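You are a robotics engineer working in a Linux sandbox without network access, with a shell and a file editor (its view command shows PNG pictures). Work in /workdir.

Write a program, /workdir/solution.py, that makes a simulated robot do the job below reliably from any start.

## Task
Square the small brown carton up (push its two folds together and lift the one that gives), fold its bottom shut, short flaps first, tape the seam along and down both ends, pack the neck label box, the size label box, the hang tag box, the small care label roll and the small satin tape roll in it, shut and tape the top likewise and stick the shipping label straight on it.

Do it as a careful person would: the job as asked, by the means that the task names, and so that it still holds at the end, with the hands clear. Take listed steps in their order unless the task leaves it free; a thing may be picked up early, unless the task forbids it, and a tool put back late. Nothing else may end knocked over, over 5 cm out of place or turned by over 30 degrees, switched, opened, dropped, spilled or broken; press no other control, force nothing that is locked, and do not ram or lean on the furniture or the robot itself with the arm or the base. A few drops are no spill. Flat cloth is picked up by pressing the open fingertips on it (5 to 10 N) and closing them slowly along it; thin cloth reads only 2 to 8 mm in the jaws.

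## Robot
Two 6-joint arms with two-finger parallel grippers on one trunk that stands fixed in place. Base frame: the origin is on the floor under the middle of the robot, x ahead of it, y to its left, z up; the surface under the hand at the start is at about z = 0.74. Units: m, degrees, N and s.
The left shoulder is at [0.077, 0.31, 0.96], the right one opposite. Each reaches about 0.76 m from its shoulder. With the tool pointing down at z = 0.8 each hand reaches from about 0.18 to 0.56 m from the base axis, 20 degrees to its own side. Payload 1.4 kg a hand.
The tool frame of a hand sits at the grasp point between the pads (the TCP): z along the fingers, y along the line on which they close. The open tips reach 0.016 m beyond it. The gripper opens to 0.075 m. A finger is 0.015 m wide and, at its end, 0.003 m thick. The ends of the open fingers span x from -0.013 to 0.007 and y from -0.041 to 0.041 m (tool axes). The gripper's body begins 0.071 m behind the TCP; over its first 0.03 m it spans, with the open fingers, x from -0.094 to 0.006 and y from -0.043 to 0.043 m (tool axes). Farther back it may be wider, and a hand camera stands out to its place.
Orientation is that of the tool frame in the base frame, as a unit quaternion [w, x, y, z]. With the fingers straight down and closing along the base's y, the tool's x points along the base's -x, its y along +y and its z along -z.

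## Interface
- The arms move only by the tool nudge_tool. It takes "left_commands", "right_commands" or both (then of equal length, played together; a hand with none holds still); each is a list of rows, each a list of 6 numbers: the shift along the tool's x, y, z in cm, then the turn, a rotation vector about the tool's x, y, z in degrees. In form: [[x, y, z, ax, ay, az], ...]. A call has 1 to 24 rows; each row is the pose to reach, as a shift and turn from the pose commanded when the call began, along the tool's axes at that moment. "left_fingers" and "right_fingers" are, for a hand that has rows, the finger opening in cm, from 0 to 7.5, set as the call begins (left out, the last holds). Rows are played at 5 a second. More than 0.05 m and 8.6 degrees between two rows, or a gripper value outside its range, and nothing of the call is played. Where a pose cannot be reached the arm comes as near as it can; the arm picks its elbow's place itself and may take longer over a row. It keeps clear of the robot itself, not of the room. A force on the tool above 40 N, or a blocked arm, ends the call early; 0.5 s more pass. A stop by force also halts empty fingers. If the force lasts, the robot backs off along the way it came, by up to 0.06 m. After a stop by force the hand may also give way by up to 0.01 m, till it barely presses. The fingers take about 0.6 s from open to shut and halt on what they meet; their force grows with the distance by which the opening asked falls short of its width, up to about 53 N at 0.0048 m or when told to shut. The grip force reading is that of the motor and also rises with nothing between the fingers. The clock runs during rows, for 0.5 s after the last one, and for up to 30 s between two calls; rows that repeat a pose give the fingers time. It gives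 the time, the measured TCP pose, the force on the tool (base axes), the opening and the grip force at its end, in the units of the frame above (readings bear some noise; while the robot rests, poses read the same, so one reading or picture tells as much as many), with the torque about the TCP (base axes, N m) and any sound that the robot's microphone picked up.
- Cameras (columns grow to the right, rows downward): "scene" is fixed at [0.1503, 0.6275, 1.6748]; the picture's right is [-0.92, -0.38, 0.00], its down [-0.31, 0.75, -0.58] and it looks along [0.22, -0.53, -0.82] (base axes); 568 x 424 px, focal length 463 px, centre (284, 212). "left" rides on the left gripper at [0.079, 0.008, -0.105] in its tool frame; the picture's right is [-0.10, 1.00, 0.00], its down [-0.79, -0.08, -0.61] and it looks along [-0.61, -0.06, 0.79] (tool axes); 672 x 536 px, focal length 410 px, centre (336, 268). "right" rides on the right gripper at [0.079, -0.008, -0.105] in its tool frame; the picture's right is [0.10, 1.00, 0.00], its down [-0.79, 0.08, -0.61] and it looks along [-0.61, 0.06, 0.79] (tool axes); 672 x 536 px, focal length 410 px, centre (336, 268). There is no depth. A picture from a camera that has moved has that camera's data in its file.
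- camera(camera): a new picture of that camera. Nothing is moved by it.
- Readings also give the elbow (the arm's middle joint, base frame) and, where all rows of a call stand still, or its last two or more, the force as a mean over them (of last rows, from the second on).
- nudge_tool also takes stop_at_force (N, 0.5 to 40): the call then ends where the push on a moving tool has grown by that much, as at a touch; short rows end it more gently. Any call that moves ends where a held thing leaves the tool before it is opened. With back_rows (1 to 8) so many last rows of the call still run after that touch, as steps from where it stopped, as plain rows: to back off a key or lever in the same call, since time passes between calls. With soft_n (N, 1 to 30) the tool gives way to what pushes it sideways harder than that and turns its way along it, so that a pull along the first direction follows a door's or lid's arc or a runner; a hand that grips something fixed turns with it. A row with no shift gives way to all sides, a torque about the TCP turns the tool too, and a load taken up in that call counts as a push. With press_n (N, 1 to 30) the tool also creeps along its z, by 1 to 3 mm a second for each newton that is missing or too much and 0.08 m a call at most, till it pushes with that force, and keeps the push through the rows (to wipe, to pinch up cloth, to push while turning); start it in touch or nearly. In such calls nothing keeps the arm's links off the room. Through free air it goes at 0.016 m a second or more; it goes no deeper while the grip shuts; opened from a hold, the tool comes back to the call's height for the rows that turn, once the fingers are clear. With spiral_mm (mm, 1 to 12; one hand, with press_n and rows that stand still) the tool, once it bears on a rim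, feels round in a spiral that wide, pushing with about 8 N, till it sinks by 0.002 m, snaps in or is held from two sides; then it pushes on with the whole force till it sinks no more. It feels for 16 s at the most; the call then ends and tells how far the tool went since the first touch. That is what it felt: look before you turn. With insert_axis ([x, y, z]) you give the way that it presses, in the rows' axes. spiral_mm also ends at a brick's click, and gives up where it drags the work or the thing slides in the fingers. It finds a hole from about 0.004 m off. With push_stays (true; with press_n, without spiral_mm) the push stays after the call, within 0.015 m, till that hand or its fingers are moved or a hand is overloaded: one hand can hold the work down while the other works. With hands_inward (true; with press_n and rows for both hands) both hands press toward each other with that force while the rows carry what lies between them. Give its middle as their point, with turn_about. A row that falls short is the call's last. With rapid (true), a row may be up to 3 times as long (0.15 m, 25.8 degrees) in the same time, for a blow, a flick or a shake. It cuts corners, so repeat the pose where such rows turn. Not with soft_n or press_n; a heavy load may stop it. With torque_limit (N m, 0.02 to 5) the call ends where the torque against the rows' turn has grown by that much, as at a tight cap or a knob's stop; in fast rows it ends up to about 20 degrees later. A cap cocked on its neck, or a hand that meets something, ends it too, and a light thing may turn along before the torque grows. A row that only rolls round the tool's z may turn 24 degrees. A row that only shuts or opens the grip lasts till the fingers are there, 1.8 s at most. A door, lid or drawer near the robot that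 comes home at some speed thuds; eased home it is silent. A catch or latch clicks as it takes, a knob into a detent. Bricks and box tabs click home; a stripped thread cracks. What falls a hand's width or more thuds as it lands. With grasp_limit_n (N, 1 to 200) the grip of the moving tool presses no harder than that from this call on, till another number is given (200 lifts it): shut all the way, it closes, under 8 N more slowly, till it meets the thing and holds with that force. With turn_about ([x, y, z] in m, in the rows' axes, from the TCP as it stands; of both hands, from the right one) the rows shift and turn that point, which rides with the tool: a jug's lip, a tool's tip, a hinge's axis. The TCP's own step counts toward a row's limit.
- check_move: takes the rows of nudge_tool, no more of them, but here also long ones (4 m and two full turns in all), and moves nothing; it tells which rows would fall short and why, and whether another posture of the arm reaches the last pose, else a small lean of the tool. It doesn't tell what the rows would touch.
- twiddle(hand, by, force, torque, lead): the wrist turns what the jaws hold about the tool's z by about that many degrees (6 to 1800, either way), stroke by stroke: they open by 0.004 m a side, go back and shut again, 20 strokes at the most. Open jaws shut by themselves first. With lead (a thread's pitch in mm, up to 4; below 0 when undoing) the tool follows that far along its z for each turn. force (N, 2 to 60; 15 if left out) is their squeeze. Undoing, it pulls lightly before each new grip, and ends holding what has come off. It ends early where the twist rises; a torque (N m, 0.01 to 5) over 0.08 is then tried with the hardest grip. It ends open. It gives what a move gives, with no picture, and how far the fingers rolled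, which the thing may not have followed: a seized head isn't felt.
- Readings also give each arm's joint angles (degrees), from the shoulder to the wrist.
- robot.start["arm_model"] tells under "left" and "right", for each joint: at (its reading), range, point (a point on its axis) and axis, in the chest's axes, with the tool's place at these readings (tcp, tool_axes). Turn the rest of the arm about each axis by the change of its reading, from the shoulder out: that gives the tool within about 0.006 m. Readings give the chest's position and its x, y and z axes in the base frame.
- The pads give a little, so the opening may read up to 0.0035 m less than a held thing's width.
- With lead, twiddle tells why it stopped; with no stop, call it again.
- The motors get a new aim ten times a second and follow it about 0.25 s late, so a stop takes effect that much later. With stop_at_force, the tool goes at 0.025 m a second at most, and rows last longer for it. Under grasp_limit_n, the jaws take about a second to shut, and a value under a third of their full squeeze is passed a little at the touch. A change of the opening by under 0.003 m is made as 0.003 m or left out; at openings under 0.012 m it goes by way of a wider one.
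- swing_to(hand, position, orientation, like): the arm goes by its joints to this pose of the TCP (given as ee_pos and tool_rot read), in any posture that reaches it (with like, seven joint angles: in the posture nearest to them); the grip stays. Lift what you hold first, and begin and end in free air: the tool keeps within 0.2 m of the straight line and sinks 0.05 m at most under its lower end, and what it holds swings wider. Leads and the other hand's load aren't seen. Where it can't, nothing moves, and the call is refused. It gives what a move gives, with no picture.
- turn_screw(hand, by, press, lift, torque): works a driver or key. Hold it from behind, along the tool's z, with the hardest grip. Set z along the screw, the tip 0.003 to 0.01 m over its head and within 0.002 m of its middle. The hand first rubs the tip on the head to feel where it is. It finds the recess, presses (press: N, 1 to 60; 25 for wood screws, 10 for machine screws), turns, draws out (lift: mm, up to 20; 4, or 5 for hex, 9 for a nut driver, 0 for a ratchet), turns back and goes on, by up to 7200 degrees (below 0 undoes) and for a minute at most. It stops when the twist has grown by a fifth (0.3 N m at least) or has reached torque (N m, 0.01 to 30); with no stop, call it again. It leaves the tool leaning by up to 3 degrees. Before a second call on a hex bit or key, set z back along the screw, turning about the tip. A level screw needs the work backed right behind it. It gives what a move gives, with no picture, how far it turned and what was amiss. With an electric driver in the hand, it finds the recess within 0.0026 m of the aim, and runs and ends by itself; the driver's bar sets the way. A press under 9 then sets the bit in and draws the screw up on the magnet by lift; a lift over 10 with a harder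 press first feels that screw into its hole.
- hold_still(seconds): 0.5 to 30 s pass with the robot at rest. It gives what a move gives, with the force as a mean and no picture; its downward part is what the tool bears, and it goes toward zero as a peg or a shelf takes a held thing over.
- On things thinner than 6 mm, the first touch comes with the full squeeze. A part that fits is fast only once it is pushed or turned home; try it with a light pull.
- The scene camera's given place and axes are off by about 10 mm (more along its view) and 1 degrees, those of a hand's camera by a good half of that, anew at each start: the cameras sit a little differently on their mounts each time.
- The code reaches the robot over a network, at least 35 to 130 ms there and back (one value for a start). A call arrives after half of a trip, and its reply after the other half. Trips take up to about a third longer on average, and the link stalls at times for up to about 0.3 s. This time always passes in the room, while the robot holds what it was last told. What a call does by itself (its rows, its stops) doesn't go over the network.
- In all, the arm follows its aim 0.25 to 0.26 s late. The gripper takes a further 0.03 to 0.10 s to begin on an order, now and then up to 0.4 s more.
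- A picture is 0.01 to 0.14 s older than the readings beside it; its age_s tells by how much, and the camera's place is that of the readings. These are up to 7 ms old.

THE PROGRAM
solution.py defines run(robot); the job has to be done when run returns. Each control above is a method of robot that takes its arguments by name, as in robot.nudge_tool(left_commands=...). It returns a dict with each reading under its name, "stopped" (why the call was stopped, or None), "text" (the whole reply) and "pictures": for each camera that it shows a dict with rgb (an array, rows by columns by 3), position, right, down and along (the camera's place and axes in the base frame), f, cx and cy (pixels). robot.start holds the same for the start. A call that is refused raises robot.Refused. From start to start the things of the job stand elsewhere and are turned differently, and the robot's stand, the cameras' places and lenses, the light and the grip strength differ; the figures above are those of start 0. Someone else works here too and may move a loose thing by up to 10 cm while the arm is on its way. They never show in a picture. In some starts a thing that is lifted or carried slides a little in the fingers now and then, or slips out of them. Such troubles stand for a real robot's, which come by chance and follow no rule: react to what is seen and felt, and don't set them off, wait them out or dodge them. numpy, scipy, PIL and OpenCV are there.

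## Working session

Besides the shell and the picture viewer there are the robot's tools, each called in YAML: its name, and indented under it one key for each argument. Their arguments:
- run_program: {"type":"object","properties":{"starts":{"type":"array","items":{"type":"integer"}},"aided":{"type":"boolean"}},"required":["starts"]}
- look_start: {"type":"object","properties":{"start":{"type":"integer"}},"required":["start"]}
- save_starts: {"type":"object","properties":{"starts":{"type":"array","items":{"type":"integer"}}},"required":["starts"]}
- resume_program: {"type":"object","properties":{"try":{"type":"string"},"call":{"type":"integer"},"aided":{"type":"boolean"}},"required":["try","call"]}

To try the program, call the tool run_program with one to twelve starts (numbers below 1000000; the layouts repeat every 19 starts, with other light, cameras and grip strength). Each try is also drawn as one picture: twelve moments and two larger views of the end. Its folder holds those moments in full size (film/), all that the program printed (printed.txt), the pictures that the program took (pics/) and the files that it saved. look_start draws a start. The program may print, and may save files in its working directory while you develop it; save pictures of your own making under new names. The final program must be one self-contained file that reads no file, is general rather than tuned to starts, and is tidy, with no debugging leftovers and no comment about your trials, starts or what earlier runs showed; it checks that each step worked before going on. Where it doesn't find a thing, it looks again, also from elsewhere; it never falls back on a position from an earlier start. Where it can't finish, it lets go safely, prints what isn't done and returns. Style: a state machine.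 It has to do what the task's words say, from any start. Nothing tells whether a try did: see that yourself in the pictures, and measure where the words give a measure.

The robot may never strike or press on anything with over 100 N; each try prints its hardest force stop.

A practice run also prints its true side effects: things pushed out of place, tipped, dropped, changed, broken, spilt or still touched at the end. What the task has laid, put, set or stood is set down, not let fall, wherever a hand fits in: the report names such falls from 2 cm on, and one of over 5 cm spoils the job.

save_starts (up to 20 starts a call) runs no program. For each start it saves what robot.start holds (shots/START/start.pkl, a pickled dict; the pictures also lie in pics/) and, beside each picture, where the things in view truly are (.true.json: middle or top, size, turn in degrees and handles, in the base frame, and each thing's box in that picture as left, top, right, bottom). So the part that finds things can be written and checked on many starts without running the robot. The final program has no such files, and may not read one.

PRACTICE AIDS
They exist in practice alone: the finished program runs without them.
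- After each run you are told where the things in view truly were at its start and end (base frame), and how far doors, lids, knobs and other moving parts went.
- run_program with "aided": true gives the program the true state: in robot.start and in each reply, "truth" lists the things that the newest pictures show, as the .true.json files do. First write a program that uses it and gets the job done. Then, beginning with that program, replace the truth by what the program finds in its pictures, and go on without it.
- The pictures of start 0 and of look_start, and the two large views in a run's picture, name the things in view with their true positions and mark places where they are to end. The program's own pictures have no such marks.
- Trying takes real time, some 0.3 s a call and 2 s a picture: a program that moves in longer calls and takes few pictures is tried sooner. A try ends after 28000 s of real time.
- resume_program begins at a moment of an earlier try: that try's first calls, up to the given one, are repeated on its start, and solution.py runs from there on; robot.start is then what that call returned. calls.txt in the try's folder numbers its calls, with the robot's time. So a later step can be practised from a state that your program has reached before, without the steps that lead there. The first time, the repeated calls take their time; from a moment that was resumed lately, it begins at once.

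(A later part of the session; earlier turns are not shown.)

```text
truly, parts that move: small brown carton left bottom flap turns from 90 (shut) to 0 (open) degrees: 0 at the start, -0.5 to 107.2 on the way, 89.7 at the end; small brown carton front bottom flap turns from 90 (shut) to 0 (open) degrees: 0 at the start, 0 to 90.3 on the way, 90 at the end; small brown carton left wall turns from 90 (shut) to 0 (open) degrees: 2 at the start, 2 to 135 on the way, 89.1 at the end; small brown carton back bottom flap turns from 90 (shut) to 0 (open) degrees: 0 at the start, -14.4 to 90.3 on the way, 89.9 at the end; small brown carton back wall turns from 90 (shut) to 0 (open) degrees: 178 at the start, 45 to 178 on the way, 90.9 at the end; small brown carton left top flap turns from 90 (shut) to 0 (open) degrees: 0 at the start, -1.3 to 106.1 on the way, 90 at the end; small brown carton front top flap turns from 90 (shut) to 0 (open) degrees: 0 at the start, -3.6 to 90.3 on the way, 90.3 at the end; small brown carton back top flap turns from 90 (shut) to 0 (open) degrees: 0 at the start, -0.3 to 90.3 on the way, 90.2 at the end
square_up: the fold did not give
stick_label: the shipping label was not found
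check_label: the label is neither on the carton nor on its feeder
check_label: the label is neither on the carton nor on its feeder
check_label: the label is neither on the carton nor on its feeder
check_label: the label is neither on the carton nor on its feeder
check_label: the label is neither on the carton nor on its feeder
check_label: the label is neither on the carton nor on its feeder
Not done: label stuck on

start 121: the program ran to its end; ended at 1021 s after 528 calls; force stops 0; side effects: none; picture: runs/098_start121/film.png
truly, at the start (base frame, m): small brown carton middle [0.335, -0.003, 0.742], turned -87.0 degrees; neck label box middle [0.322, 0.181, 0.757], turned -19.0 degrees; small brown carton inside top [0.29, -0.006, 0.818], turned -87.0 degrees; size label box middle [0.365, 0.431, 0.755], turned -167.0 degrees; hang tag box middle [0.584, 0.002, 0.758], turned -90.0 degrees; small care label roll middle [0.416, 0.265, 0.756], turned -94.0 degrees; small satin tape roll middle [0.654, 0.303, 0.756], turned -13.0 degrees; shipping label middle [0.668, -0.317, 0.815], turned -88.0 degrees; small brown carton front bottom flap middle [0.246, -0.008, 0.742], turned to 0.0 degrees (shut 90.0, open 0.0); small brown carton left bottom flap middle [0.248, 0.027, 0.748], turned to 0.0 degrees (shut 90.0, open 0.0); small brown carton back bottom flap middle [0.254, -0.158, 0.751], turned to 0.0 degrees (shut 90.0, open 0.0); small brown carton left wall middle [0.333, 0.032, 0.748], turned to 2.0 degrees (shut 90.0, open 0.0); small brown carton back wall middle [0.343, -0.153, 0.751], turned to 178.0 degrees (shut 90.0, open 0.0); small brown carton front top flap middle [0.423, 0.001, 0.742], turned to 0.0 degrees (shut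 90.0, open 0.0); small brown carton left top flap middle [0.418, 0.036, 0.748], turned to 0.0 degrees (shut 90.0, open 0.0); small brown carton back top flap middle [0.431, -0.148, 0.751], turned to 0.0 degrees (shut 90.0, open 0.0)
truly, at the end (base frame, m): small brown carton middle [0.495, 0.034, 0.792], turned -47.0 degrees; shipping label middle [0.464, 0.004, 0.845], turned 44.0 degrees; red tape gun middle [0.432, -0.449, 0.769], turned 11.0 degrees; small brown carton left wall middle [0.364, 0.061, 0.792], turned to 87.9 degrees (shut 90.0, open 0.0); small brown carton back wall middle [0.387, -0.075, 0.792], turned to 92.1 degrees (shut 90.0, open 0.0); small brown carton back top flap middle [0.415, -0.049, 0.843], turned to 89.8 degrees (shut 90.0, open 0.0); small brown carton left top flap middle [0.391, 0.034, 0.839], turned to 89.7 degrees (shut 90.0, open 0.0); small brown carton right top flap middle [0.491, -0.075, 0.839], turned to 89.7 degrees (shut 90.0, open 0.0); small brown carton right wall middle [0.518, -0.102, 0.792], turned to 87.9 degrees (shut 90.0, open 0.0)
truly, parts that move: small brown carton front bottom flap turns from 90 (shut) to 0 (open) degrees: 0 at the start, 0 to 90.3 on the way, 90 at the end; small brown carton left bottom flap turns from 90 (shut) to 0 (open) degrees: 0 at the start, -0.2 to 104.4 on the way, 89.7 at the end; small brown carton back bottom flap turns from 90 (shut) to 0 (open) degrees: 0 at the start, -13.4 to 90.3 on the way, 90 at the end; small brown carton left wall turns from 90 (shut) to 0 (open) degrees: 2 at the start, 2 to 135 on the way, 87.9 at the end; small brown carton back wall turns from 90 (shut) to 0 (open) degrees: 178 at the start, 45 to 178 on the way, 92.1 at the end; small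 brown carton front top flap turns from 90 (shut) to 0 (open) degrees: 0 at the start, -0.5 to 90.3 on the way, 89.6 at the end; small brown carton left top flap turns from 90 (shut) to 0 (open) degrees: 0 at the start, -1.2 to 104.2 on the way, 89.7 at the end; small brown carton back top flap turns from 90 (shut) to 0 (open) degrees: 0 at the start, 0 to 90.3 on the way, 89.8 at the end
fold_near_flap: the near flap did not fold
lay_gun_down: a move was stopped (stopped in row 24 (right hand): the arm was blocked; the commanded pose is now the measured one)
The job is done.

start 122: the program ran to its end; ended at 1142 s after 589 calls; force stops 0; side effects: none; picture: runs/098_start122/film.png
truly, at the start (base frame, m): small brown carton middle [0.472, -0.066, 0.742], turned -94.0 degrees; neck label box middle [0.448, 0.207, 0.757], turned -88.0 degrees; small brown carton inside top [0.427, -0.062, 0.818], turned -94.0 degrees; size label box middle [0.697, 0.233, 0.755], turned 112.0 degrees; hang tag box middle [0.726, -0.075, 0.758], turned 53.0 degrees; small care label roll middle [0.528, 0.103, 0.756], turned 179.0 degrees; small satin tape roll middle [0.64, 0.057, 0.756], turned 59.0 degrees; shipping label middle [0.787, -0.368, 0.815], turned -92.0 degrees; small brown carton right bottom flap middle [0.373, -0.243, 0.744], turned to -0.0 degrees (shut 90.0, open 0.0); small brown carton back bottom flap middle [0.372, -0.208, 0.751], turned to 0.0 degrees (shut 90.0, open 0.0); small brown carton right wall middle [0.457, -0.25, 0.744], turned to 2.0 degrees (shut 90.0, open 0.0); small brown carton back wall middle [0.46, -0.215, 0.751], turned to 178.0 degrees (shut 90.0, open 0.0); red tape gun middle [0.575, -0.509, 0.769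], turned 8.0 degrees
truly, at the end (base frame, m): small brown carton middle [0.496, 0.04, 0.792], turned -44.0 degrees; shipping label middle [0.465, 0.013, 0.845], turned 46.0 degrees; red tape gun middle [0.575, -0.51, 0.769], turned 8.0 degrees; small brown carton left wall middle [0.362, 0.062, 0.792], turned to 90.3 degrees (shut 90.0, open 0.0); small brown carton back wall middle [0.39, -0.07, 0.792], turned to 89.7 degrees (shut 90.0, open 0.0); small brown carton left top flap middle [0.389, 0.036, 0.839], turned to 89.7 degrees (shut 90.0, open 0.0); small brown carton back top flap middle [0.416, -0.043, 0.843], turned to 89.9 degrees (shut 90.0, open 0.0); small brown carton right top flap middle [0.497, -0.066, 0.839], turned to 89.7 degrees (shut 90.0, open 0.0)
truly, parts that move: small brown carton right bottom flap turns from 90 (shut) to 0 (open) degrees: -0 at the start, -0.2 to 114.2 on the way, 89.7 at the end; small brown carton back bottom flap turns from 90 (shut) to 0 (open) degrees: 0 at the start, -12 to 90.3 on the way, 90 at the end; small brown carton right wall turns from 90 (shut) to 0 (open) degrees: 2 at the start, 2 to 135 on the way, 90.3 at the end; small brown carton back wall turns from 90 (shut) to 0 (open) degrees: 178 at the start, 45 to 178 on the way, 89.7 at the end; small brown carton back top flap turns from 90 (shut) to 0 (open) degrees: 0 at the start, 0 to 90.3 on the way, 89.9 at the end; small brown carton front bottom flap turns from 90 (shut) to 0 (open) degrees: 0 at the start, -2 to 90.3 on the way, 90 at the end; small brown carton left bottom flap turns from 90 (shut) to 0 (open) degrees: 0 at the start, -1.1 to 104.9 on the way, 89.7 at the end; small brown carton left wall turns from 90 (shut) to 0 (open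) degrees: 2 at the start, 2 to 135 on the way, 90.3 at the end
fold_near_flap: the near flap did not fold
The job is done.

start 123: the program ran to its end; ended at 1016 s after 589 calls; force stops 0; side effects: none; picture: runs/098_start123/film.png
truly, at the start (base frame, m): small brown carton middle [0.348, 0.054, 0.742], turned -92.0 degrees; neck label box middle [0.33, 0.415, 0.757], turned -146.0 degrees; small brown carton inside top [0.304, 0.056, 0.818], turned -92.0 degrees; size label box middle [0.58, 0.444, 0.755], turned -122.0 degrees; hang tag box middle [0.463, 0.244, 0.758], turned 116.0 degrees; small care label roll middle [0.346, 0.282, 0.756], turned -72.0 degrees; small satin tape roll middle [0.451, 0.374, 0.756], turned -168.0 degrees; small brown carton front bottom flap middle [0.26, 0.057, 0.742], turned to 0.0 degrees (shut 90.0, open 0.0); small brown carton left bottom flap middle [0.265, 0.092, 0.748], turned to 0.0 degrees (shut 90.0, open 0.0); small brown carton back bottom flap middle [0.254, -0.092, 0.751], turned to 0.0 degrees (shut 90.0, open 0.0); small brown carton left wall middle [0.35, 0.089, 0.748], turned to 2.0 degrees (shut 90.0, open 0.0); small brown carton back wall middle [0.343, -0.096, 0.751], turned to 178.0 degrees (shut 90.0, open 0.0); small brown carton front top flap middle [0.437, 0.051, 0.742], turned to 0.0 degrees (shut 90.0, open 0.0); small brown carton left top flap middle [0.435, 0.086, 0.748], turned to 0.0 degrees (shut 90.0, open 0.0); small brown carton back top flap middle [0.431, -0.099, 0.751], turned to 0.0 degrees (shut 90.0, open 0.0); red tape gun middle [0.409, -0.295, 0.769], turned 3.0 degrees
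truly, at the end (base frame, m): small brown carton middle [0.477, 0.016, 0.792], turned -91.0 degrees; small care label roll middle [0.357, 0.461, 0.756], turned -47.0 degrees; shipping label middle [0.646, -0.269, 0.815], turned -98.0 degrees; red tape gun middle [0.402, -0.299, 0.769], turned 3.0 degrees; small brown carton left top flap middle [0.402, 0.126, 0.877], turned to -1.4 degrees (shut 90.0, open 0.0); small brown carton right top flap middle [0.399, -0.098, 0.877], turned to 0.7 degrees (shut 90.0, open 0.0); small brown carton left wall middle [0.402, 0.125, 0.792], turned to 87.4 degrees (shut 90.0, open 0.0); small brown carton right wall middle [0.399, -0.098, 0.792], turned to 87.4 degrees (shut 90.0, open 0.0)
truly, parts that move: small brown carton front bottom flap turns from 90 (shut) to 0 (open) degrees: 0 at the start, -1 to 90.3 on the way, 90.1 at the end; small brown carton left bottom flap turns from 90 (shut) to 0 (open) degrees: 0 at the start, -0.8 to 105.2 on the way, 89.8 at the end; small brown carton back bottom flap turns from 90 (shut) to 0 (open) degrees: 0 at the start, -13.6 to 90.3 on the way, 90.1 at the end; small brown carton left wall turns from 90 (shut) to 0 (open) degrees: 2 at the start, 2 to 135 on the way, 87.4 at the end; small brown carton back wall turns from 90 (shut) to 0 (open) degrees: 178 at the start, 45 to 178 on the way, 92.6 at the end; small brown carton front top flap turns from 90 (shut) to 0 (open) degrees: 0 at the start, -0.8 to 1.4 on the way, -0.7 at the end; small brown carton left top flap turns from 90 (shut) to 0 (open) degrees: 0 at the start, -1.4 to 0 on the way, -1.4 at the end; small brown carton back top flap turns from 90 (shut) to 0 (open) degrees: 0 at the start, 0 to 3.4 on the way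, 0.4 at the end
fold_near_flap: the near flap did not fold
pack: the care label roll is not where it was
pack: the satin tape roll was not found
pack: the satin tape roll was not found
pack: the satin tape roll was not found
pack: the satin tape roll was not found
pack: the satin tape roll was not found
pack: the satin tape roll was not found
Not done: goods packed; top shut and taped; label stuck on
```

```bash
cd /workdir
sed -n 1,330p src/k_job.py
```

```text
# ------------------------------------------------------------------------------------------------ the job

def require(condition, trouble):
    if not condition:
        raise Setback(trouble)


def near(thing, other, distance, angle):
    return math.dist(thing.place[:2], other.place[:2]) < distance and abs(wrap(thing.yaw - other.yaw)) < angle


class Job:
    """The state machine. A state is a method that does one step and returns the next state."""
    SETBACKS, VISITS = 5, 30
    STEPS = ('carton squared up', 'bottom shut and taped', 'goods packed', 'top shut and taped', 'label stuck on',
             'tape gun put back')

    def __init__(self, robot):
        self.rig, self.scene = Rig(robot), Scene()
        self.eyes, self.layout = Eyes(self.rig, self.scene), None
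        self.arms = self.left, self.right = self.rig.arms
        self.state, self.done = self.survey, set()
        self.setbacks, self.visits = collections.Counter(), collections.Counter()
        self.unpacked, self.taken = [good.name for good in GOODS], {}
        self.gun_home = self.fallen = None

    def run(self):
        while self.state:
            self.step()
        missing = [step for step in self.STEPS if step not in self.done]
        print('Not done: ' + '; '.join(missing) if missing else 'The job is done.')

    def step(self):
        state = self.recover if self.fallen else self.state
        name = state.__name__
        key = name, len(self.done), len(self.unpacked)
        self.visits[key] += 1
        try:
            require(self.visits[key] <= self.VISITS, 'no headway')
            self.state = state()
        except Setback as setback:
            print(f'{name}: {setback}')
            self.setbacks[key] += 1
            self.let_go()
            self.state = self.after_setback(name) if self.setbacks[key] <= self.SETBACKS else self.after_failure(name)

    def after_setback(self, name):
        """Most states look first and can simply be tried again; the others go by way of one that does."""
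        detours = {self.review_tube: ('square_up', 'stand_up'), self.review_station: ('bring_to_station',),
                   self.review_flaps: ('fold_short_flaps', 'fold_far_flap', 'fold_near_flap', 'hold_down', 'start_tape',
                                       'run_tape', 'check_tape'),
                   self.review_turn: ('turn_over', 'pack'), self.check_label: ('stick_label',)}
        return next((review for review, names in detours.items() if name in names), self.state)

    def after_failure(self, name):
        self.fallen = None
        if name == 'withdraw':
            return None
        return self.return_gun if self.gun_home and name != 'return_gun' else self.withdraw

    @property
    def carton(self):
        return self.scene['carton']

    @property
    def station(self):
        return self.layout.bottom if self.carton.stance == 'inverted' else self.layout.top

    # Moves that several states use.

    def play(self, *motions, **options):
        self.rig.play(*motions, **options)

    def move(self, goals, grip=None, past=(), rest=0):
        self.rig.travel(goals, self.scene.boxes(*past), grip, rest=rest)

    def lift(self, *arms, height=0.04):
        """Takes the push off and draws the hands up, and back if they cannot go straight up."""
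        def way_out(arm):
            T = arm.goal
            ends = [shifted(raised(T, height * up), -T[:3, 2] * height * (1 - up)) for up in (1, 0.5, 0)]
            return next((end for end in ends if arm.room(end) > 2), ends[-1])

        self.play(*(arm.to(way_out(arm), push=[ZERO]) for arm in arms))

    def approach(self, arm, thing, hover, opening):
        """Hovers over a thing, and gives its place after a last look at it."""
        other = self.rig.other(arm)
        self.move({arm: hover} if other.push.any() else {arm: hover, other: other.rest}, opening, rest=2)
        glimpsed = self.eyes.glance(thing, arm)
        seen = glimpsed or self.eyes.look(thing, [arm])
        require(near(seen, thing, 0.03, 15), f'the {thing.name} is not where it was')
        if not glimpsed:
            self.move({arm: hover}, opening)
        return seen

    def grip(self, arm, thing, T, width, hard=False):
        """Shuts the fingers gently on a thing, and then perhaps hard."""
        self.play(arm.to(raised(T, 0.025), T))
        self.play(arm.stay(5, grip=0.0), grasp_limit_n=15)
        if hard:
            self.play(arm.stay(3, grip=0.0), grasp_limit_n=200)
        require(abs(arm.width - width) < 0.007, f'the fingers did not close on the {thing.name}')
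        self.taken[arm] = thing, T

    def take_up(self, arm, held, load=None):
        """Lifts what the hand has gripped and makes sure that it has come along."""
        width, arm.held, arm.load = arm.width, held, load
        self.play(arm.to(raised(arm.goal, 0.05)))
        require(abs(arm.width - width) < 0.007, 'the thing slipped out')

    def release(self, arm, opening):
        arm.load = None
        self.play(arm.stay(1))
        self.play(arm.stay(3, grip=min(opening, OPEN)), grasp_limit_n=200)
        arm.held = None
        self.taken.pop(arm, None)

    def put(self, arm, T, past=()):
        """Sets what the hand holds down on the table."""
        width = arm.width
        self.move({arm: raised(T, 0.05)}, past=past)
        require(abs(arm.width - width) < 0.007, 'the thing slipped out')
        self.play(arm.to(raised(T, 0.002), step=0.012))
        self.release(arm, width + 0.024)
        self.lift(arm, height=0.055)

    def put_back(self, arm):
        thing, T = self.taken[arm]
        self.put(arm, T, [thing])

    def let_go(self):
        """Puts back what the hands hold, notes where a thing that has slipped out fell, and draws the hands clear."""
        for arm in self.arms:
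            with contextlib.suppress(Setback):
                if arm in self.taken and arm.width > 0.01:
                    self.put_back(arm)
            if arm in self.taken:
                thing, T = self.taken.pop(arm)
                under = arm.actual @ inverse(T) @ thing.frame
                self.fallen = self.scene.note(thing.placed((*under[:2, 3], azimuth(under[:3, 0]))))
            arm.held = arm.load = None
        with contextlib.suppress(Setback):
            self.play(*(arm.stay(3, [ZERO], min(OPEN, arm.width + 0.015)) for arm in self.arms), grasp_limit_n=200)
        for arm in self.arms:
            with contextlib.suppress(Setback):
                for _ in range(4):
                    self.lift(arm)
                    if box_gaps(*arm.balls(arm.aim), self.scene.boxes() or FIXTURES).min() > 0.005:
                        break

    def pick(self, grasp):
        """Takes a good and gives the place that it had."""
        arm, good = grasp.arm, grasp.good
        hover = raised(grasp.pose(grasp.aligned(good)), HOVER)
        good = grasp.aligned(self.approach(arm, good, hover, grasp.opening))
        T = grasp.pose(good)
        self.grip(arm, good, T, good.size[1])
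        self.take_up(arm, good.balls(T))
        return good

    def relocate(self, grasp, place):
        good = self.pick(grasp)
        self.put(grasp.arm, grasp.pose(place), [good])
        if not self.eyes.glance(self.scene.note(place), grasp.arm):
            self.eyes.look(place, [grasp.arm])

    # The states.

    def survey(self):
        for arm in self.arms:
            self.rig.synchronise(arm, 0.005)
        self.eyes.survey()
        self.rig.table = self.scene['table']
        self.layout = Layout(self.rig, self.scene)
        return self.clear_space

    def recover(self):
        """Comes first after a slip: finds the thing, and tips it over if it has come to rest on an edge."""
        thing = self.fallen = self.eyes.retrace(self.fallen)
        if not thing.edge:
            self.fallen = None
            return self.state
        arm, (hover, T, *tilts, off), flat = self.layout.tipping(thing)
        self.move({arm: hover}, OPEN)
        self.grip(arm, thing, T, thing.thickness)
        self.play(arm.along(tilts))
        self.release(arm, thing.thickness + 0.025)
        self.fallen = self.scene.note(flat)
        self.play(arm.to(off))
        return self.state

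    def clear_space(self):
        """Moves the goods out of the room that the carton and the hands need."""
        packing = replace(self.layout.spit, stance='upright')
        stowage = Stowage(self.layout, self.unpacked, packing, self.layout.keep_out(self.carton))
        for good in stowage.misplaced():
            if relocation := stowage.relocation(good):
                self.relocate(*relocation)
                return self.clear_space
            print(f'there is no better place for the {good.name} yet')
        return self.drag_blank

    def drag_blank(self):
        """Slides the flat carton to its station under the fingertips of both hands."""
        blank = self.eyes.look(self.carton, self.arms)
        if near(blank, self.layout.blank, 0.018, 6):
            return self.square_up
        route = [blank, *self.layout.route(blank)]
        ways = {arm: self.layout.dragging(arm, route) for arm in self.arms}
        self.move({arm: raised(way[0], 0.04) for arm, way in ways.items()}, 0.0)
        self.play(*(arm.to(way[0]) for arm, way in ways.items()))
        self.play(*(arm.stay(2, -4 * EZ) for arm in self.arms))
        strides = {arm: np.diff(np.array(way)[:, :3, 3], axis=0) for arm, way in ways.items()}
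        self.scene.note(route[-1])
        self.play(*(arm.along(way[1:], [2.8 * d / max(np.linalg.norm(d), 0.004) - 4 * EZ for d in strides[arm]])
                    for arm, way in ways.items()))
        self.lift(*self.arms)
        return self.drag_blank

    def square_up(self):
        """Pushes the two folds together and lifts the right one, well past square since the card springs back."""
        left, right = self.arms
        across = self.carton.toward(EY)
        tube = self.carton.placed(self.carton.place - 0.008 * across)
        guides = {left: fence_pose, right: arc_pose}
        beside = {left: shifted(fence_pose(tube, 2), 0.018 * across - 0.002 * EZ), right: arc_pose(tube, 2)}
        self.move({arm: raised(T, 0.04) for arm, T in beside.items()}, 0.0)
        self.play(*(arm.to(T, step=0.012, grip=GAUGE * (arm is right)) for arm, T in beside.items()))
        self.play(*(arm.stay(3, -3 * EZ) for arm in self.arms))
        floor = {arm: np.clip(arm.lag[2], -0.004, 0.004) for arm in self.arms}

        def swing(start, end, share=1.0):
            walls = steps(start, end, 1.5 if max(start, end) < 15 else 3)
            self.play(*(arm.along([raised(guides[arm](tube, wall), floor[arm]) for wall in walls],
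                                  [share * squeeze(arm, tube, wall) for wall in walls]) for arm in self.arms))

        def leave(start, end, share):
            swing(start, end, share)
            self.play(*(arm.to(shifted(arm.goal, 0.04 * EZ + 0.05 * arm.side * across), push=[ZERO])
                        for arm in self.arms))

        def slack():
            """How much nearer the hands are to each other than their aims, less what they bend under the push."""
            return (right.lag - left.lag) @ across - 0.0008 * right.push[:3] @ across

        self.scene.note(tube)
        self.play(left.to(raised(beside[left], floor[left] + 0.002), raised(fence_pose(tube, 2), floor[left]),
                          step=0.005, push=[ZERO, -1.5 * across]),
                  right.to(raised(arc_pose(tube, tube.wall), floor[right]), step=0.005))
        self.play(left.stay(3, -5 * across), right.stay(3, 5 * across - 2 * EZ))
        require(slack() < 0.028, 'the fingers missed a fold')
        self.play(*(arm.stay(6, squeeze(arm, tube, tube.wall)) for arm in self.arms))
        seated, stages = slack(), np.maximum((0, 14, 40), tube.wall)
        for start, end in zip(stages, stages[1:]):
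            swing(start, end)
            if not seated - 0.011 < slack() < 0.04:
                leave(end, tube.wall, 0.25)
                raise Setback('the fold did not give')
        self.scene.note(replace(tube, wall=SPRUNG))
        swing(stages[-1], OVERBEND)
        self.rig.wait(1)
        leave(OVERBEND, SPRUNG + 5, 0.0)
        return self.review_tube

    def review_tube(self):
        """Sees how far the tube has got: still flat, open, or standing."""
        lying = self.carton if self.carton.stance == 'lying' else replace(self.layout.blank, wall=SPRUNG)
        tube = self.eyes.look(self.carton, self.arms, [self.layout.stood, replace(lying, wall=8.0), lying], wall=12)
        if tube.stance != 'lying':
            return self.bring_to_station
        if tube.wall > 38:
            return self.stand_up
        if tube.wall < AJAR:
            self.scene.note(replace(tube, wall=2.0))
            return self.drag_blank
        return self.square_up

    def stand_up(self):
        """Pinches the upper bottom flap and swings the tube up to stand on its top flaps."""
        right = self.right
        entry, swing = self.layout.righting(self.carton)
        self.move({self.left: self.left.rest, right: entry[0]}, 0.06)
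        self.play(right.to(*entry[1:], step=0.02))
        self.play(right.along(padded(line(entry[-1], swing[0], 0.012), 6), grip=0.0))
        require(right.width > 0.001, 'the fingers missed the flap')
        self.scene.note(self.layout.stood)
        self.play(right.to(*swing[1:-1], step=0.018))
        self.play(right.to(swing[-1], step=0.01))
        self.play(right.stay(3, grip=0.04))
        self.play(right.to(shifted(swing[-1], EZ * 0.01 - swing[-1][:3, 2] * 0.04)))
        return self.review_tube

    def bring_to_station(self):
        """Carries the carton by its short flaps to where it is shut, and sets its corners square."""
        carton, station = self.carton, self.station
        if near(carton, station, 0.02, 6) and abs(carton.wall - 90) < 6:
            self.done.add('carton squared up')
            return self.park_gun
        lift, pull = (0.012, 2 * EZ) if carton.stance == 'upright' else (0.006, ZERO)
        self.move({arm: pinch_pose(arm, carton, HOVER) for arm in self.arms}, 0.04)
        self.play(*(arm.to(pinch_pose(arm, carton)) for arm in self.arms))
        self.play(*(arm.stay(4, grip=0.0) for arm in self.arms))
        require(min(arm.width for arm in self.arms) > 0.001, 'the fingers missed a flap')
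        self.play(*(arm.to(pinch_pose(arm, carton, lift), step=0.006, push=pull) for arm in self.arms))
        stops = [replace(station, wall=91.0)]
        if carton.wall < 80:
            stops.insert(0, sheared(self.layout.stood))
        for stop in stops:
            route = passing(self.carton, stop)
            self.scene.note(stop)
            self.play(*(arm.along([pinch_pose(arm, each, lift) for each in route]) for arm in self.arms))
            if stop is not stops[-1]:
                self.rig.wait(7)
        self.play(*(arm.to(pinch_pose(arm, self.carton), step=0.006, push=ZERO) for arm in self.arms))
        self.play(*(arm.stay(3, grip=0.04) for arm in self.arms))
        self.lift(*self.arms, height=HOVER)
        return self.review_station

    def review_station(self):
        self.eyes.look(self.carton, self.arms, wall=6)
        return self.bring_to_station

    def swing_gun(self, goal):
        """Moves the gun over the table by its handle, a step toward the goal; True if it is there already."""
        right = self.right
        gun = self.eyes.look(self.scene['tape gun'], [right])
        if near(gun, goal, 0.025, 8):
            self.gun_home = self.gun_home or gun
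            return True
```

View /workdir/runs/098_start112/film.png

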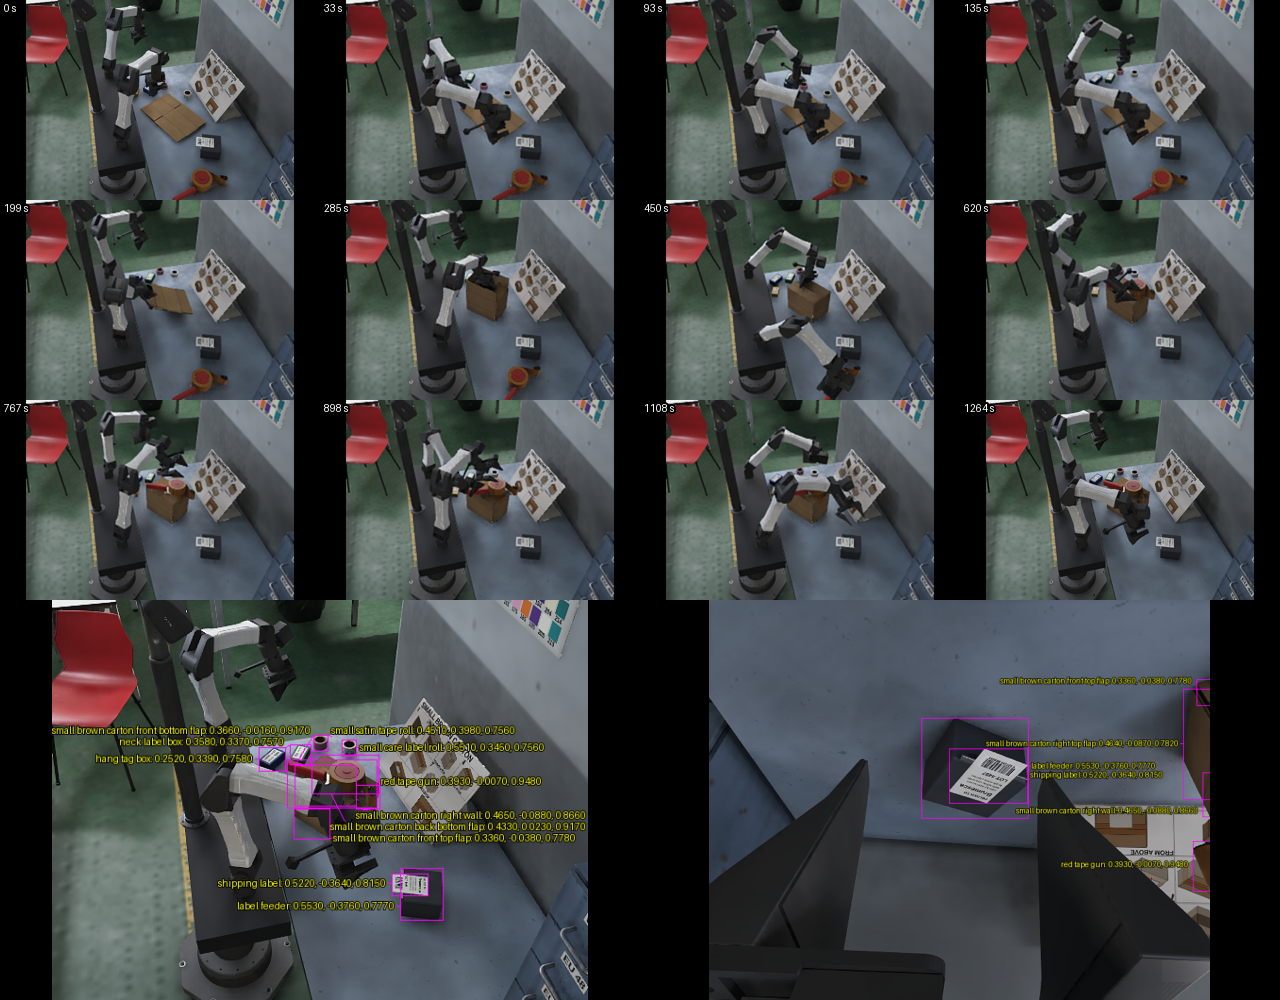

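```bash
cd /workdir; sed -n 330,660p src/k_job.py
```

```text
            return True
        grip, place = self.layout.shunting(gun, goal)
        gun = self.approach(right, gun, raised(gun.frame @ grip, 0.06), 0.06)
        start, end, lean = gun.frame @ grip, place.frame @ grip, abs(grip[2, 1])
        square = lean < 0.1
        self.grip(right, gun, start, HANDLE + 0.02 * lean, square)
        self.gun_home = self.gun_home or gun
        self.play(right.to(raised(start, 0.02 * square), raised(end, 0.02 * square), end, step=0.012))
        self.release(right, 0.06)
        self.scene.note(place)
        self.lift(right, height=0.06)
        return False

    def park_gun(self):
        return self.fold_short_flaps if self.swing_gun(self.layout.parked) else self.park_gun

    def begin_fold(self, arm, fold):
        """Brings the slant of the fingers up to a flap from its outside; gives the flap's angle."""
        angle = min(getattr(self.carton, fold.flap), 40)
        T = fold.pose(self.carton, angle)
        outside = shifted(T, self.carton.toward(FLAPS[fold.flap] * 0.016))
        self.move({arm: raised(outside, 0.018)}, 0.0)
        self.play(arm.to(raised(outside, 0.006), raised(T, 0.006), T, step=0.009, push=[ZERO]))
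        return angle

    def press(self, arm, fold, *angles):
        for start, end in zip(angles, angles[1:]):
            if end > start:
                self.play(fold.press(arm, self.carton, start, end))
                shortfall = arm.lag @ self.carton.toward(fold.normal(end))
                require(-0.035 < shortfall < 0.008, f'the {fold.flap} flap did not fold')

    def fold_short_flaps(self):
        """Creases the right flap well past shut, then folds the left one and holds both down with one hand."""
        left, right = self.left, self.right
        self.move({left: left.rest})
        carton, past_shut = self.carton, 112 if self.carton.stance == 'inverted' else 105
        if carton.right < 50:
            self.press(right, RIGHT_FOLD, self.begin_fold(right, RIGHT_FOLD), 60, past_shut)
            self.rig.wait(3)
            self.play(right.along([RIGHT_FOLD.pose(carton, angle) for angle in steps(past_shut, 40, 12)], [ZERO]))
            carton = self.eyes.look(replace(carton, right=64.0), [left], wall=3, right=8, far=5, near=3)
            require(carton.right > 50, 'the right flap sprang back')
        self.press(right, LEFT_FOLD, self.begin_fold(right, LEFT_FOLD), 60, 98)
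        self.play(right.to(BRIDGE.pose(carton, 100), step=0.01, push=BRIDGE.push(carton, 100)))
        self.scene.note(replace(carton, right=92.0, left=92.0))
        return self.fold_far_flap

    def fold_far_flap(self):
        """Folds the far flap over the short ones; the right hand leaves them and pins it."""
        left, right = self.left, self.right
        carton = self.eyes.look(self.carton, [left], far=4)
        start = self.begin_fold(left, FAR_FOLD)
        self.press(left, FAR_FOLD, start, max(start, 25), 50)
        if right.push.any():
            T = raised(right.goal, 0.06)
            self.play(right.to(T, shifted(T, carton.toward((-0.02, -0.04, 0.05))), step=0.02, push=[ZERO]))
        self.press(left, FAR_FOLD, 50, 70, 93)
        self.scene.note(replace(carton, far=90.0, right=90.0, left=90.0))
        self.move({right: raised(pin_pose(carton), 0.025)}, 0.0)
        self.play(right.to(pin_pose(carton), step=0.008))
        self.play(right.stay(2, -8 * EZ))
        self.lift(left)
        return self.fold_near_flap

    def fold_near_flap(self):
        """Folds the near flap and keeps both shut with the left hand, across the seam."""
        left, right = self.left, self.right
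        carton = self.eyes.look(self.carton, [left], far=8)
        require(carton.far > SHUT, 'the far flap sprang up')
        self.press(left, NEAR_FOLD, self.begin_fold(left, NEAR_FOLD), 46, 90)
        self.play(left.stay(3, -13 * EZ), right.to(raised(right.goal, 0.04), push=[ZERO]))
        carton = self.eyes.look(carton.shut(), [right], near=8, far=8)
        require(min(carton.near, carton.far) > SHUT, 'the long flaps sprang up')
        self.scene.note(carton.shut())
        return self.start_tape

    def review_flaps(self):
        """Sees which flaps are still open after a setback."""
        carton = self.carton
        stages = (0, 0, 0, 0), (0, 64, 0, 0), (0, 64, 0, 60), (0, 85, 50, 85), (50, 85, 50, 85), (90, 90, 90, 90)
        states = [replace(carton, **dict(zip(FLAPS, stage))) for stage in stages]
        carton = self.eyes.look(carton, self.arms, states, near=12, far=12)
        if not self.swing_gun(self.layout.parked):
            return self.review_flaps
        if not self.layout.workable(carton):
            if max(carton.right, carton.left) < 25:
                return self.bring_to_station
            carton = self.slide(carton.placed(self.station.place))
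        if min(carton.near, carton.far) > SHUT:
            self.scene.note(carton.shut())
            return self.hold_down
        return self.fold_far_flap if carton.far > 25 else self.fold_short_flaps

    def hold_down(self):
        """Lays the left hand across flaps that have stayed shut, as it lies after folding them."""
        T = NEAR_FOLD.pose(self.carton, 90)
        self.move({self.left: raised(T, 0.025)}, 0.0)
        self.play(self.left.to(T, step=0.008))
        self.play(self.left.stay(3, -13 * EZ))
        return self.start_tape

    def start_tape(self):
        """Takes the gun and gets the tape to catch on the right end; else lays the gun down to begin anew."""
        right, carton = self.right, self.carton
        if not self.swing_gun(self.layout.parked):
            return self.start_tape
        gun = self.scene['tape gun']
        gun = self.approach(right, gun, raised(gun.frame @ TAPING_GRIP, 0.06), 0.05)
        self.grip(right, gun, gun.frame @ TAPING_GRIP, HANDLE, hard=True)
        gripped = self.rig.photograph(right)
        self.take_up(right, GUN_BALLS, GUN_LOAD)
        self.move({right: taping_pose(carton, *TAPE_START[0, :3])}, past=[gun])
        if gun_shift(gripped, self.rig.photograph(right)) > 28:
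            print('the tape gun has slid in the fingers')
        elif any(self.catch_tape(attempt) for attempt in range(3)):
            return self.run_tape
        else:
            print('the tape has not caught')
        self.put_back(right)
        require(near(self.eyes.look(carton, [right]), carton, 0.012, 3), 'the carton has shifted')
        return self.start_tape

    def catch_tape(self, attempt):
        """Rolls a little on the right end, higher and harder each time; backs off unless the tape is then heard."""
        higher = vec(0, 0.005, 0, 0, 0) * attempt
        start, catch = TAPE_START + higher, TAPE_CATCH * (1, 1, 1, 1 + 0.15 * attempt, 1) + higher
        self.rig.sounds.clear()
        self.roll([*start, catch[0]], 0.012)
        self.roll(catch, 0.003)
        if 'rip' not in self.rig.sounds:
            self.roll([catch[-1], *start[1::-1]], 0.012)
            return False
        return True

    def roll(self, way, step):
        self.play(rolling(self.right, self.carton, way, step))
        require(np.linalg.norm(self.right.lag) < 0.026, 'the tape gun has snagged')

    def run_tape(self):
        """Rolls the strip up the right end, along the seam and down the left end."""
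        left, gun = self.left, self.scene['tape gun']
        for part in (TAPE_RISE[:3], TAPE_RISE[2:]):
            self.roll(part, 0.012)
        self.lift(left, height=0.02)
        anchor, _ = self.layout.anchor(self.carton)
        self.move({left: raised(anchor, 0.02)}, 0.0, [gun])
        self.play(left.to(anchor, step=0.008))
        self.play(left.stay(2, ANCHOR_PUSH))
        for part in (TAPE_FALL[:4], TAPE_FALL[3:8]):
            self.roll(part, 0.007)
        on_edge = self.right.lag[2] > 0.008
        self.roll(TAPE_DETOUR if on_edge else TAPE_FALL[7:], 0.007)
        unbroken = 'snap' not in self.rig.sounds
        for part in (TAPE_CUT[:2], TAPE_CUT[1:]):
            self.roll(part, 0.007)
        self.lift(left, height=0.02)
        self.move({left: left.rest}, past=[gun])
        require(unbroken, 'the tape broke on the way')
        return self.lay_gun_down

    def lay_gun_down(self):
        if self.right in self.taken:
            self.put_back(self.right)
        return self.check_tape if self.swing_gun(self.layout.parked) else self.lay_gun_down

    def seam_taped(self, carton, arm):
        """Whether the half of the seam on the arm's side is taped; None if it cannot be seen."""
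        ends = sorted((0, arm.side * LENGTH / 2))
        seam = lattice([block((-0.008, ends[0], LID), (0.008, ends[1], LID), carton.frame)], 0.008)
        return self.eyes.taped(seam, carton.toward(EX * 0.048), EZ, 0.08, arm)

    def end_taped(self, carton, arm):
        end = arm.side * (LENGTH / 2 + CARD)
        tail = lattice([block((-0.008, end, LID - 0.034), (0.008, end, LID - 0.014), carton.frame)], 0.005)
        return self.eyes.taped(tail, carton.toward(EX * 0.048), carton.toward(EY * arm.side), 0.04, arm)

    def check_tape(self):
        carton = self.eyes.look(self.carton, self.arms)
        for arm, taped in itertools.product(self.arms, (self.seam_taped, self.end_taped)):
            require(taped(carton, arm) is not False, f'tape is missing toward the {arm.name} end')
        self.done.add('bottom shut and taped' if carton.stance == 'inverted' else 'top shut and taped')
        return self.turn_over if carton.stance == 'inverted' else self.stick_label

    def slide(self, station):
        """Slides and turns the shut carton between both hands."""
        carton = self.carton
        force = 2.5 if carton.stance == 'inverted' else 4.0
        route = passing(carton, station, turn=4.5)

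        def squeeze(arm, each):
            return each.toward(unit(EX - EY)) * force * arm.side

        self.move({arm: cage_pose(arm, carton, 0.015, 0.04) for arm in self.arms}, 0.05)
        self.play(*(arm.to(cage_pose(arm, carton, 0.015), cage_pose(arm, carton), step=0.012) for arm in self.arms))
        self.play(*(arm.stay(2, squeeze(arm, carton)) for arm in self.arms))
        self.scene.note(station)
        self.play(*(arm.along([cage_pose(arm, each) for each in route], [squeeze(arm, each) for each in route])
                    for arm in self.arms))
        self.play(*(arm.to(cage_pose(arm, station, 0.015), cage_pose(arm, station, 0.015, 0.04), push=[ZERO])
                    for arm in self.arms))
        return self.eyes.look(station, self.arms)

    def turn_over(self):
        """Lifts the carton between both hands, rolls it half a turn and sets it on its taped bottom."""
        carton = self.carton
        if not near(carton, self.layout.spit, 0.02, 8):
            self.slide(carton.placed(self.layout.spit.place))
            return self.turn_over

        def through(stages, **options):
            ways = {arm: [spit_pose(arm, carton, *stage) for stage in stages] for arm in self.arms}
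            self.play(*(arm.along(way, **options) for arm, way in ways.items()))

        self.move({arm: spit_pose(arm, carton, SPIT_GRIP, 0, 0.02) for arm in self.arms}, 0.0)
        through([(SPIT_GRIP, 0, out) for out in steps(0.02, 0, 0.007)])
        self.play(*(arm.stay(3, carton.toward(-13 * EY * arm.side)) for arm in self.arms))
        through([(height, 0) for height in steps(SPIT_GRIP, SPIT_CLEAR, 0.012)])
        self.scene.note(carton.turned_over())
        through([(SPIT_CLEAR, roll) for roll in steps(0, SPIT_ROLL, 6.9)])
        through([(height, SPIT_ROLL) for height in steps(SPIT_CLEAR, SPIT_DOWN, 0.01)])
        through([(SPIT_DOWN + 0.005, SPIT_ROLL - 5, out) for out in steps(0, 0.025, 0.01)], push=[ZERO])
        return self.review_turn

    def review_turn(self):
        """Sees where the carton stands, and by the tape on its top whether it is still bottom up."""
        carton = self.eyes.look(self.carton, self.arms)
        if len(self.unpacked) == len(GOODS):
            upright = carton.stance == 'upright'
            inverted = carton.turned_over() if upright else carton
            if all(self.seam_taped(inverted, arm) is upright for arm in self.arms):
                self.scene.note(carton.turned_over())
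        return self.pack if self.carton.stance == 'upright' else self.turn_over

    def pack(self):
        """Packs the next good; one that stands awkwardly is first put down somewhere handier."""
        if not self.unpacked:
            self.done.add('goods packed')
            return self.bring_to_station
        left, carton, good = self.left, self.carton, self.scene[self.unpacked[0]]
        stowage = Stowage(self.layout, self.unpacked, carton)
        grade, grasp = stowage.fetching(good, self.scene.boxes(good))
        if grade != stowage.DIRECT:
            relocation = stowage.relocation(good)
            require(relocation, f'the {good.name} is out of reach')
            self.relocate(*relocation)
            return self.pack
        good = self.pick(grasp)
        berthed = BERTHS[good.name].holding(good, carton)
        T, opening = grasp.pose(berthed), good.size[1] + 0.012
        way = threaded(left, shifted(T, carton.toward((0, 0.006, 0.006))), opening, left.held, carton)
        self.move({left: way[-1]}, past=[good])
        require(abs(left.width - good.size[1]) < 0.007, 'the thing slipped out')
        self.play(left.along(way[::-1] + [raised(T, 0.003), T]))
        for aside in (0.008, 0.014):
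            if left.lag[2] > 0.011:
                beside = shifted(T, carton.toward(EY * aside))
                self.play(left.to(raised(T, 0.03), raised(beside, 0.03), raised(beside, 0.003), T, step=0.012))
        require(left.lag[2] < 0.011 and np.linalg.norm(left.lag) < 0.02, f'the {good.name} did not go in')
        require(abs(left.width - good.size[1]) < 0.007, 'the thing slipped out')
        self.release(left, opening)
        del self.scene[self.unpacked.pop(0)]
        self.play(left.along(way))
        return self.review_turn

    def stick_label(self):
        """Peels the label off its feeder, lays its free end on the far flap, lets go and presses it down."""
        left, right, carton = self.left, self.right, self.carton
        station, hold = self.layout.labelling(carton)
        if station is not carton:
            self.slide(station)
            return self.stick_label
        self.move({left: left.rest})
        label = self.eyes.look(self.scene['shipping label'], [right])
        (before, pinch, *way_off), (above, laid, *way_out) = hold.peeling(label), hold.laying(carton)
        self.move({right: before}, 0.03)
        for back in (0.0, 0.004, 0.008):
            self.play(right.to(shifted(pinch, label.toward(-EX * back)), step=0.01))
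            self.play(right.stay(4, grip=0.0))
            if right.width < 0.0015:
                break
            self.play(right.stay(3, grip=0.03))
        else:
            self.play(right.to(before, step=0.01))
            raise Setback('the fingers shut on the feeder')
        self.play(right.to(*way_off, step=0.01))
        right.held = hold.balls()
        self.move({right: above, left: raised(dab_pose(carton, 0.06), 0.06)}, 0.0, [label])
        self.play(right.to(laid, step=0.01))
        self.dab(0.035)
        self.release(right, 0.015)
        self.play(right.to(*way_out, step=0.01))
        self.scene.note(stuck_label(carton))
        self.move({right: right.rest})
        for along, across in ((0, 0), (-0.036, 0.018), (-0.036, -0.018), (0.036, -0.018), (0.036, 0.018)):
            self.dab(along, across)
        self.lift(left)
        return self.check_label

    def dab(self, along, across=0.0):
        T = dab_pose(self.carton, along, across)
        self.play(self.left.to(raised(self.left.goal, 0.012), raised(T, 0.012), T, push=[ZERO]))
        self.play(self.left.stay(2, -5 * EZ))

    def check_label(self):
        """The label is on the carton, or else still on its feeder."""
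        meant = self.scene.note(stuck_label(self.eyes.look(self.carton, [self.left])))
        label = self.eyes.sight(meant, [self.left])
        if not label:
            label = self.eyes.sight(Label(*self.scene['label feeder'].place), [self.right])
            require(label, 'the label is neither on the carton nor on its feeder')
            return self.stick_label
        if near(label, meant, 0.03, 10):
            self.done.add('label stuck on')
        else:
            print('the label has stuck askew')
        return self.return_gun

    def return_gun(self):
        if not self.swing_gun(self.gun_home):
            return self.return_gun
        self.done.add('tape gun put back')
        return self.withdraw

    def withdraw(self):
        self.move({arm: arm.rest for arm in self.arms})


def run(robot):
    Job(robot).run()
```

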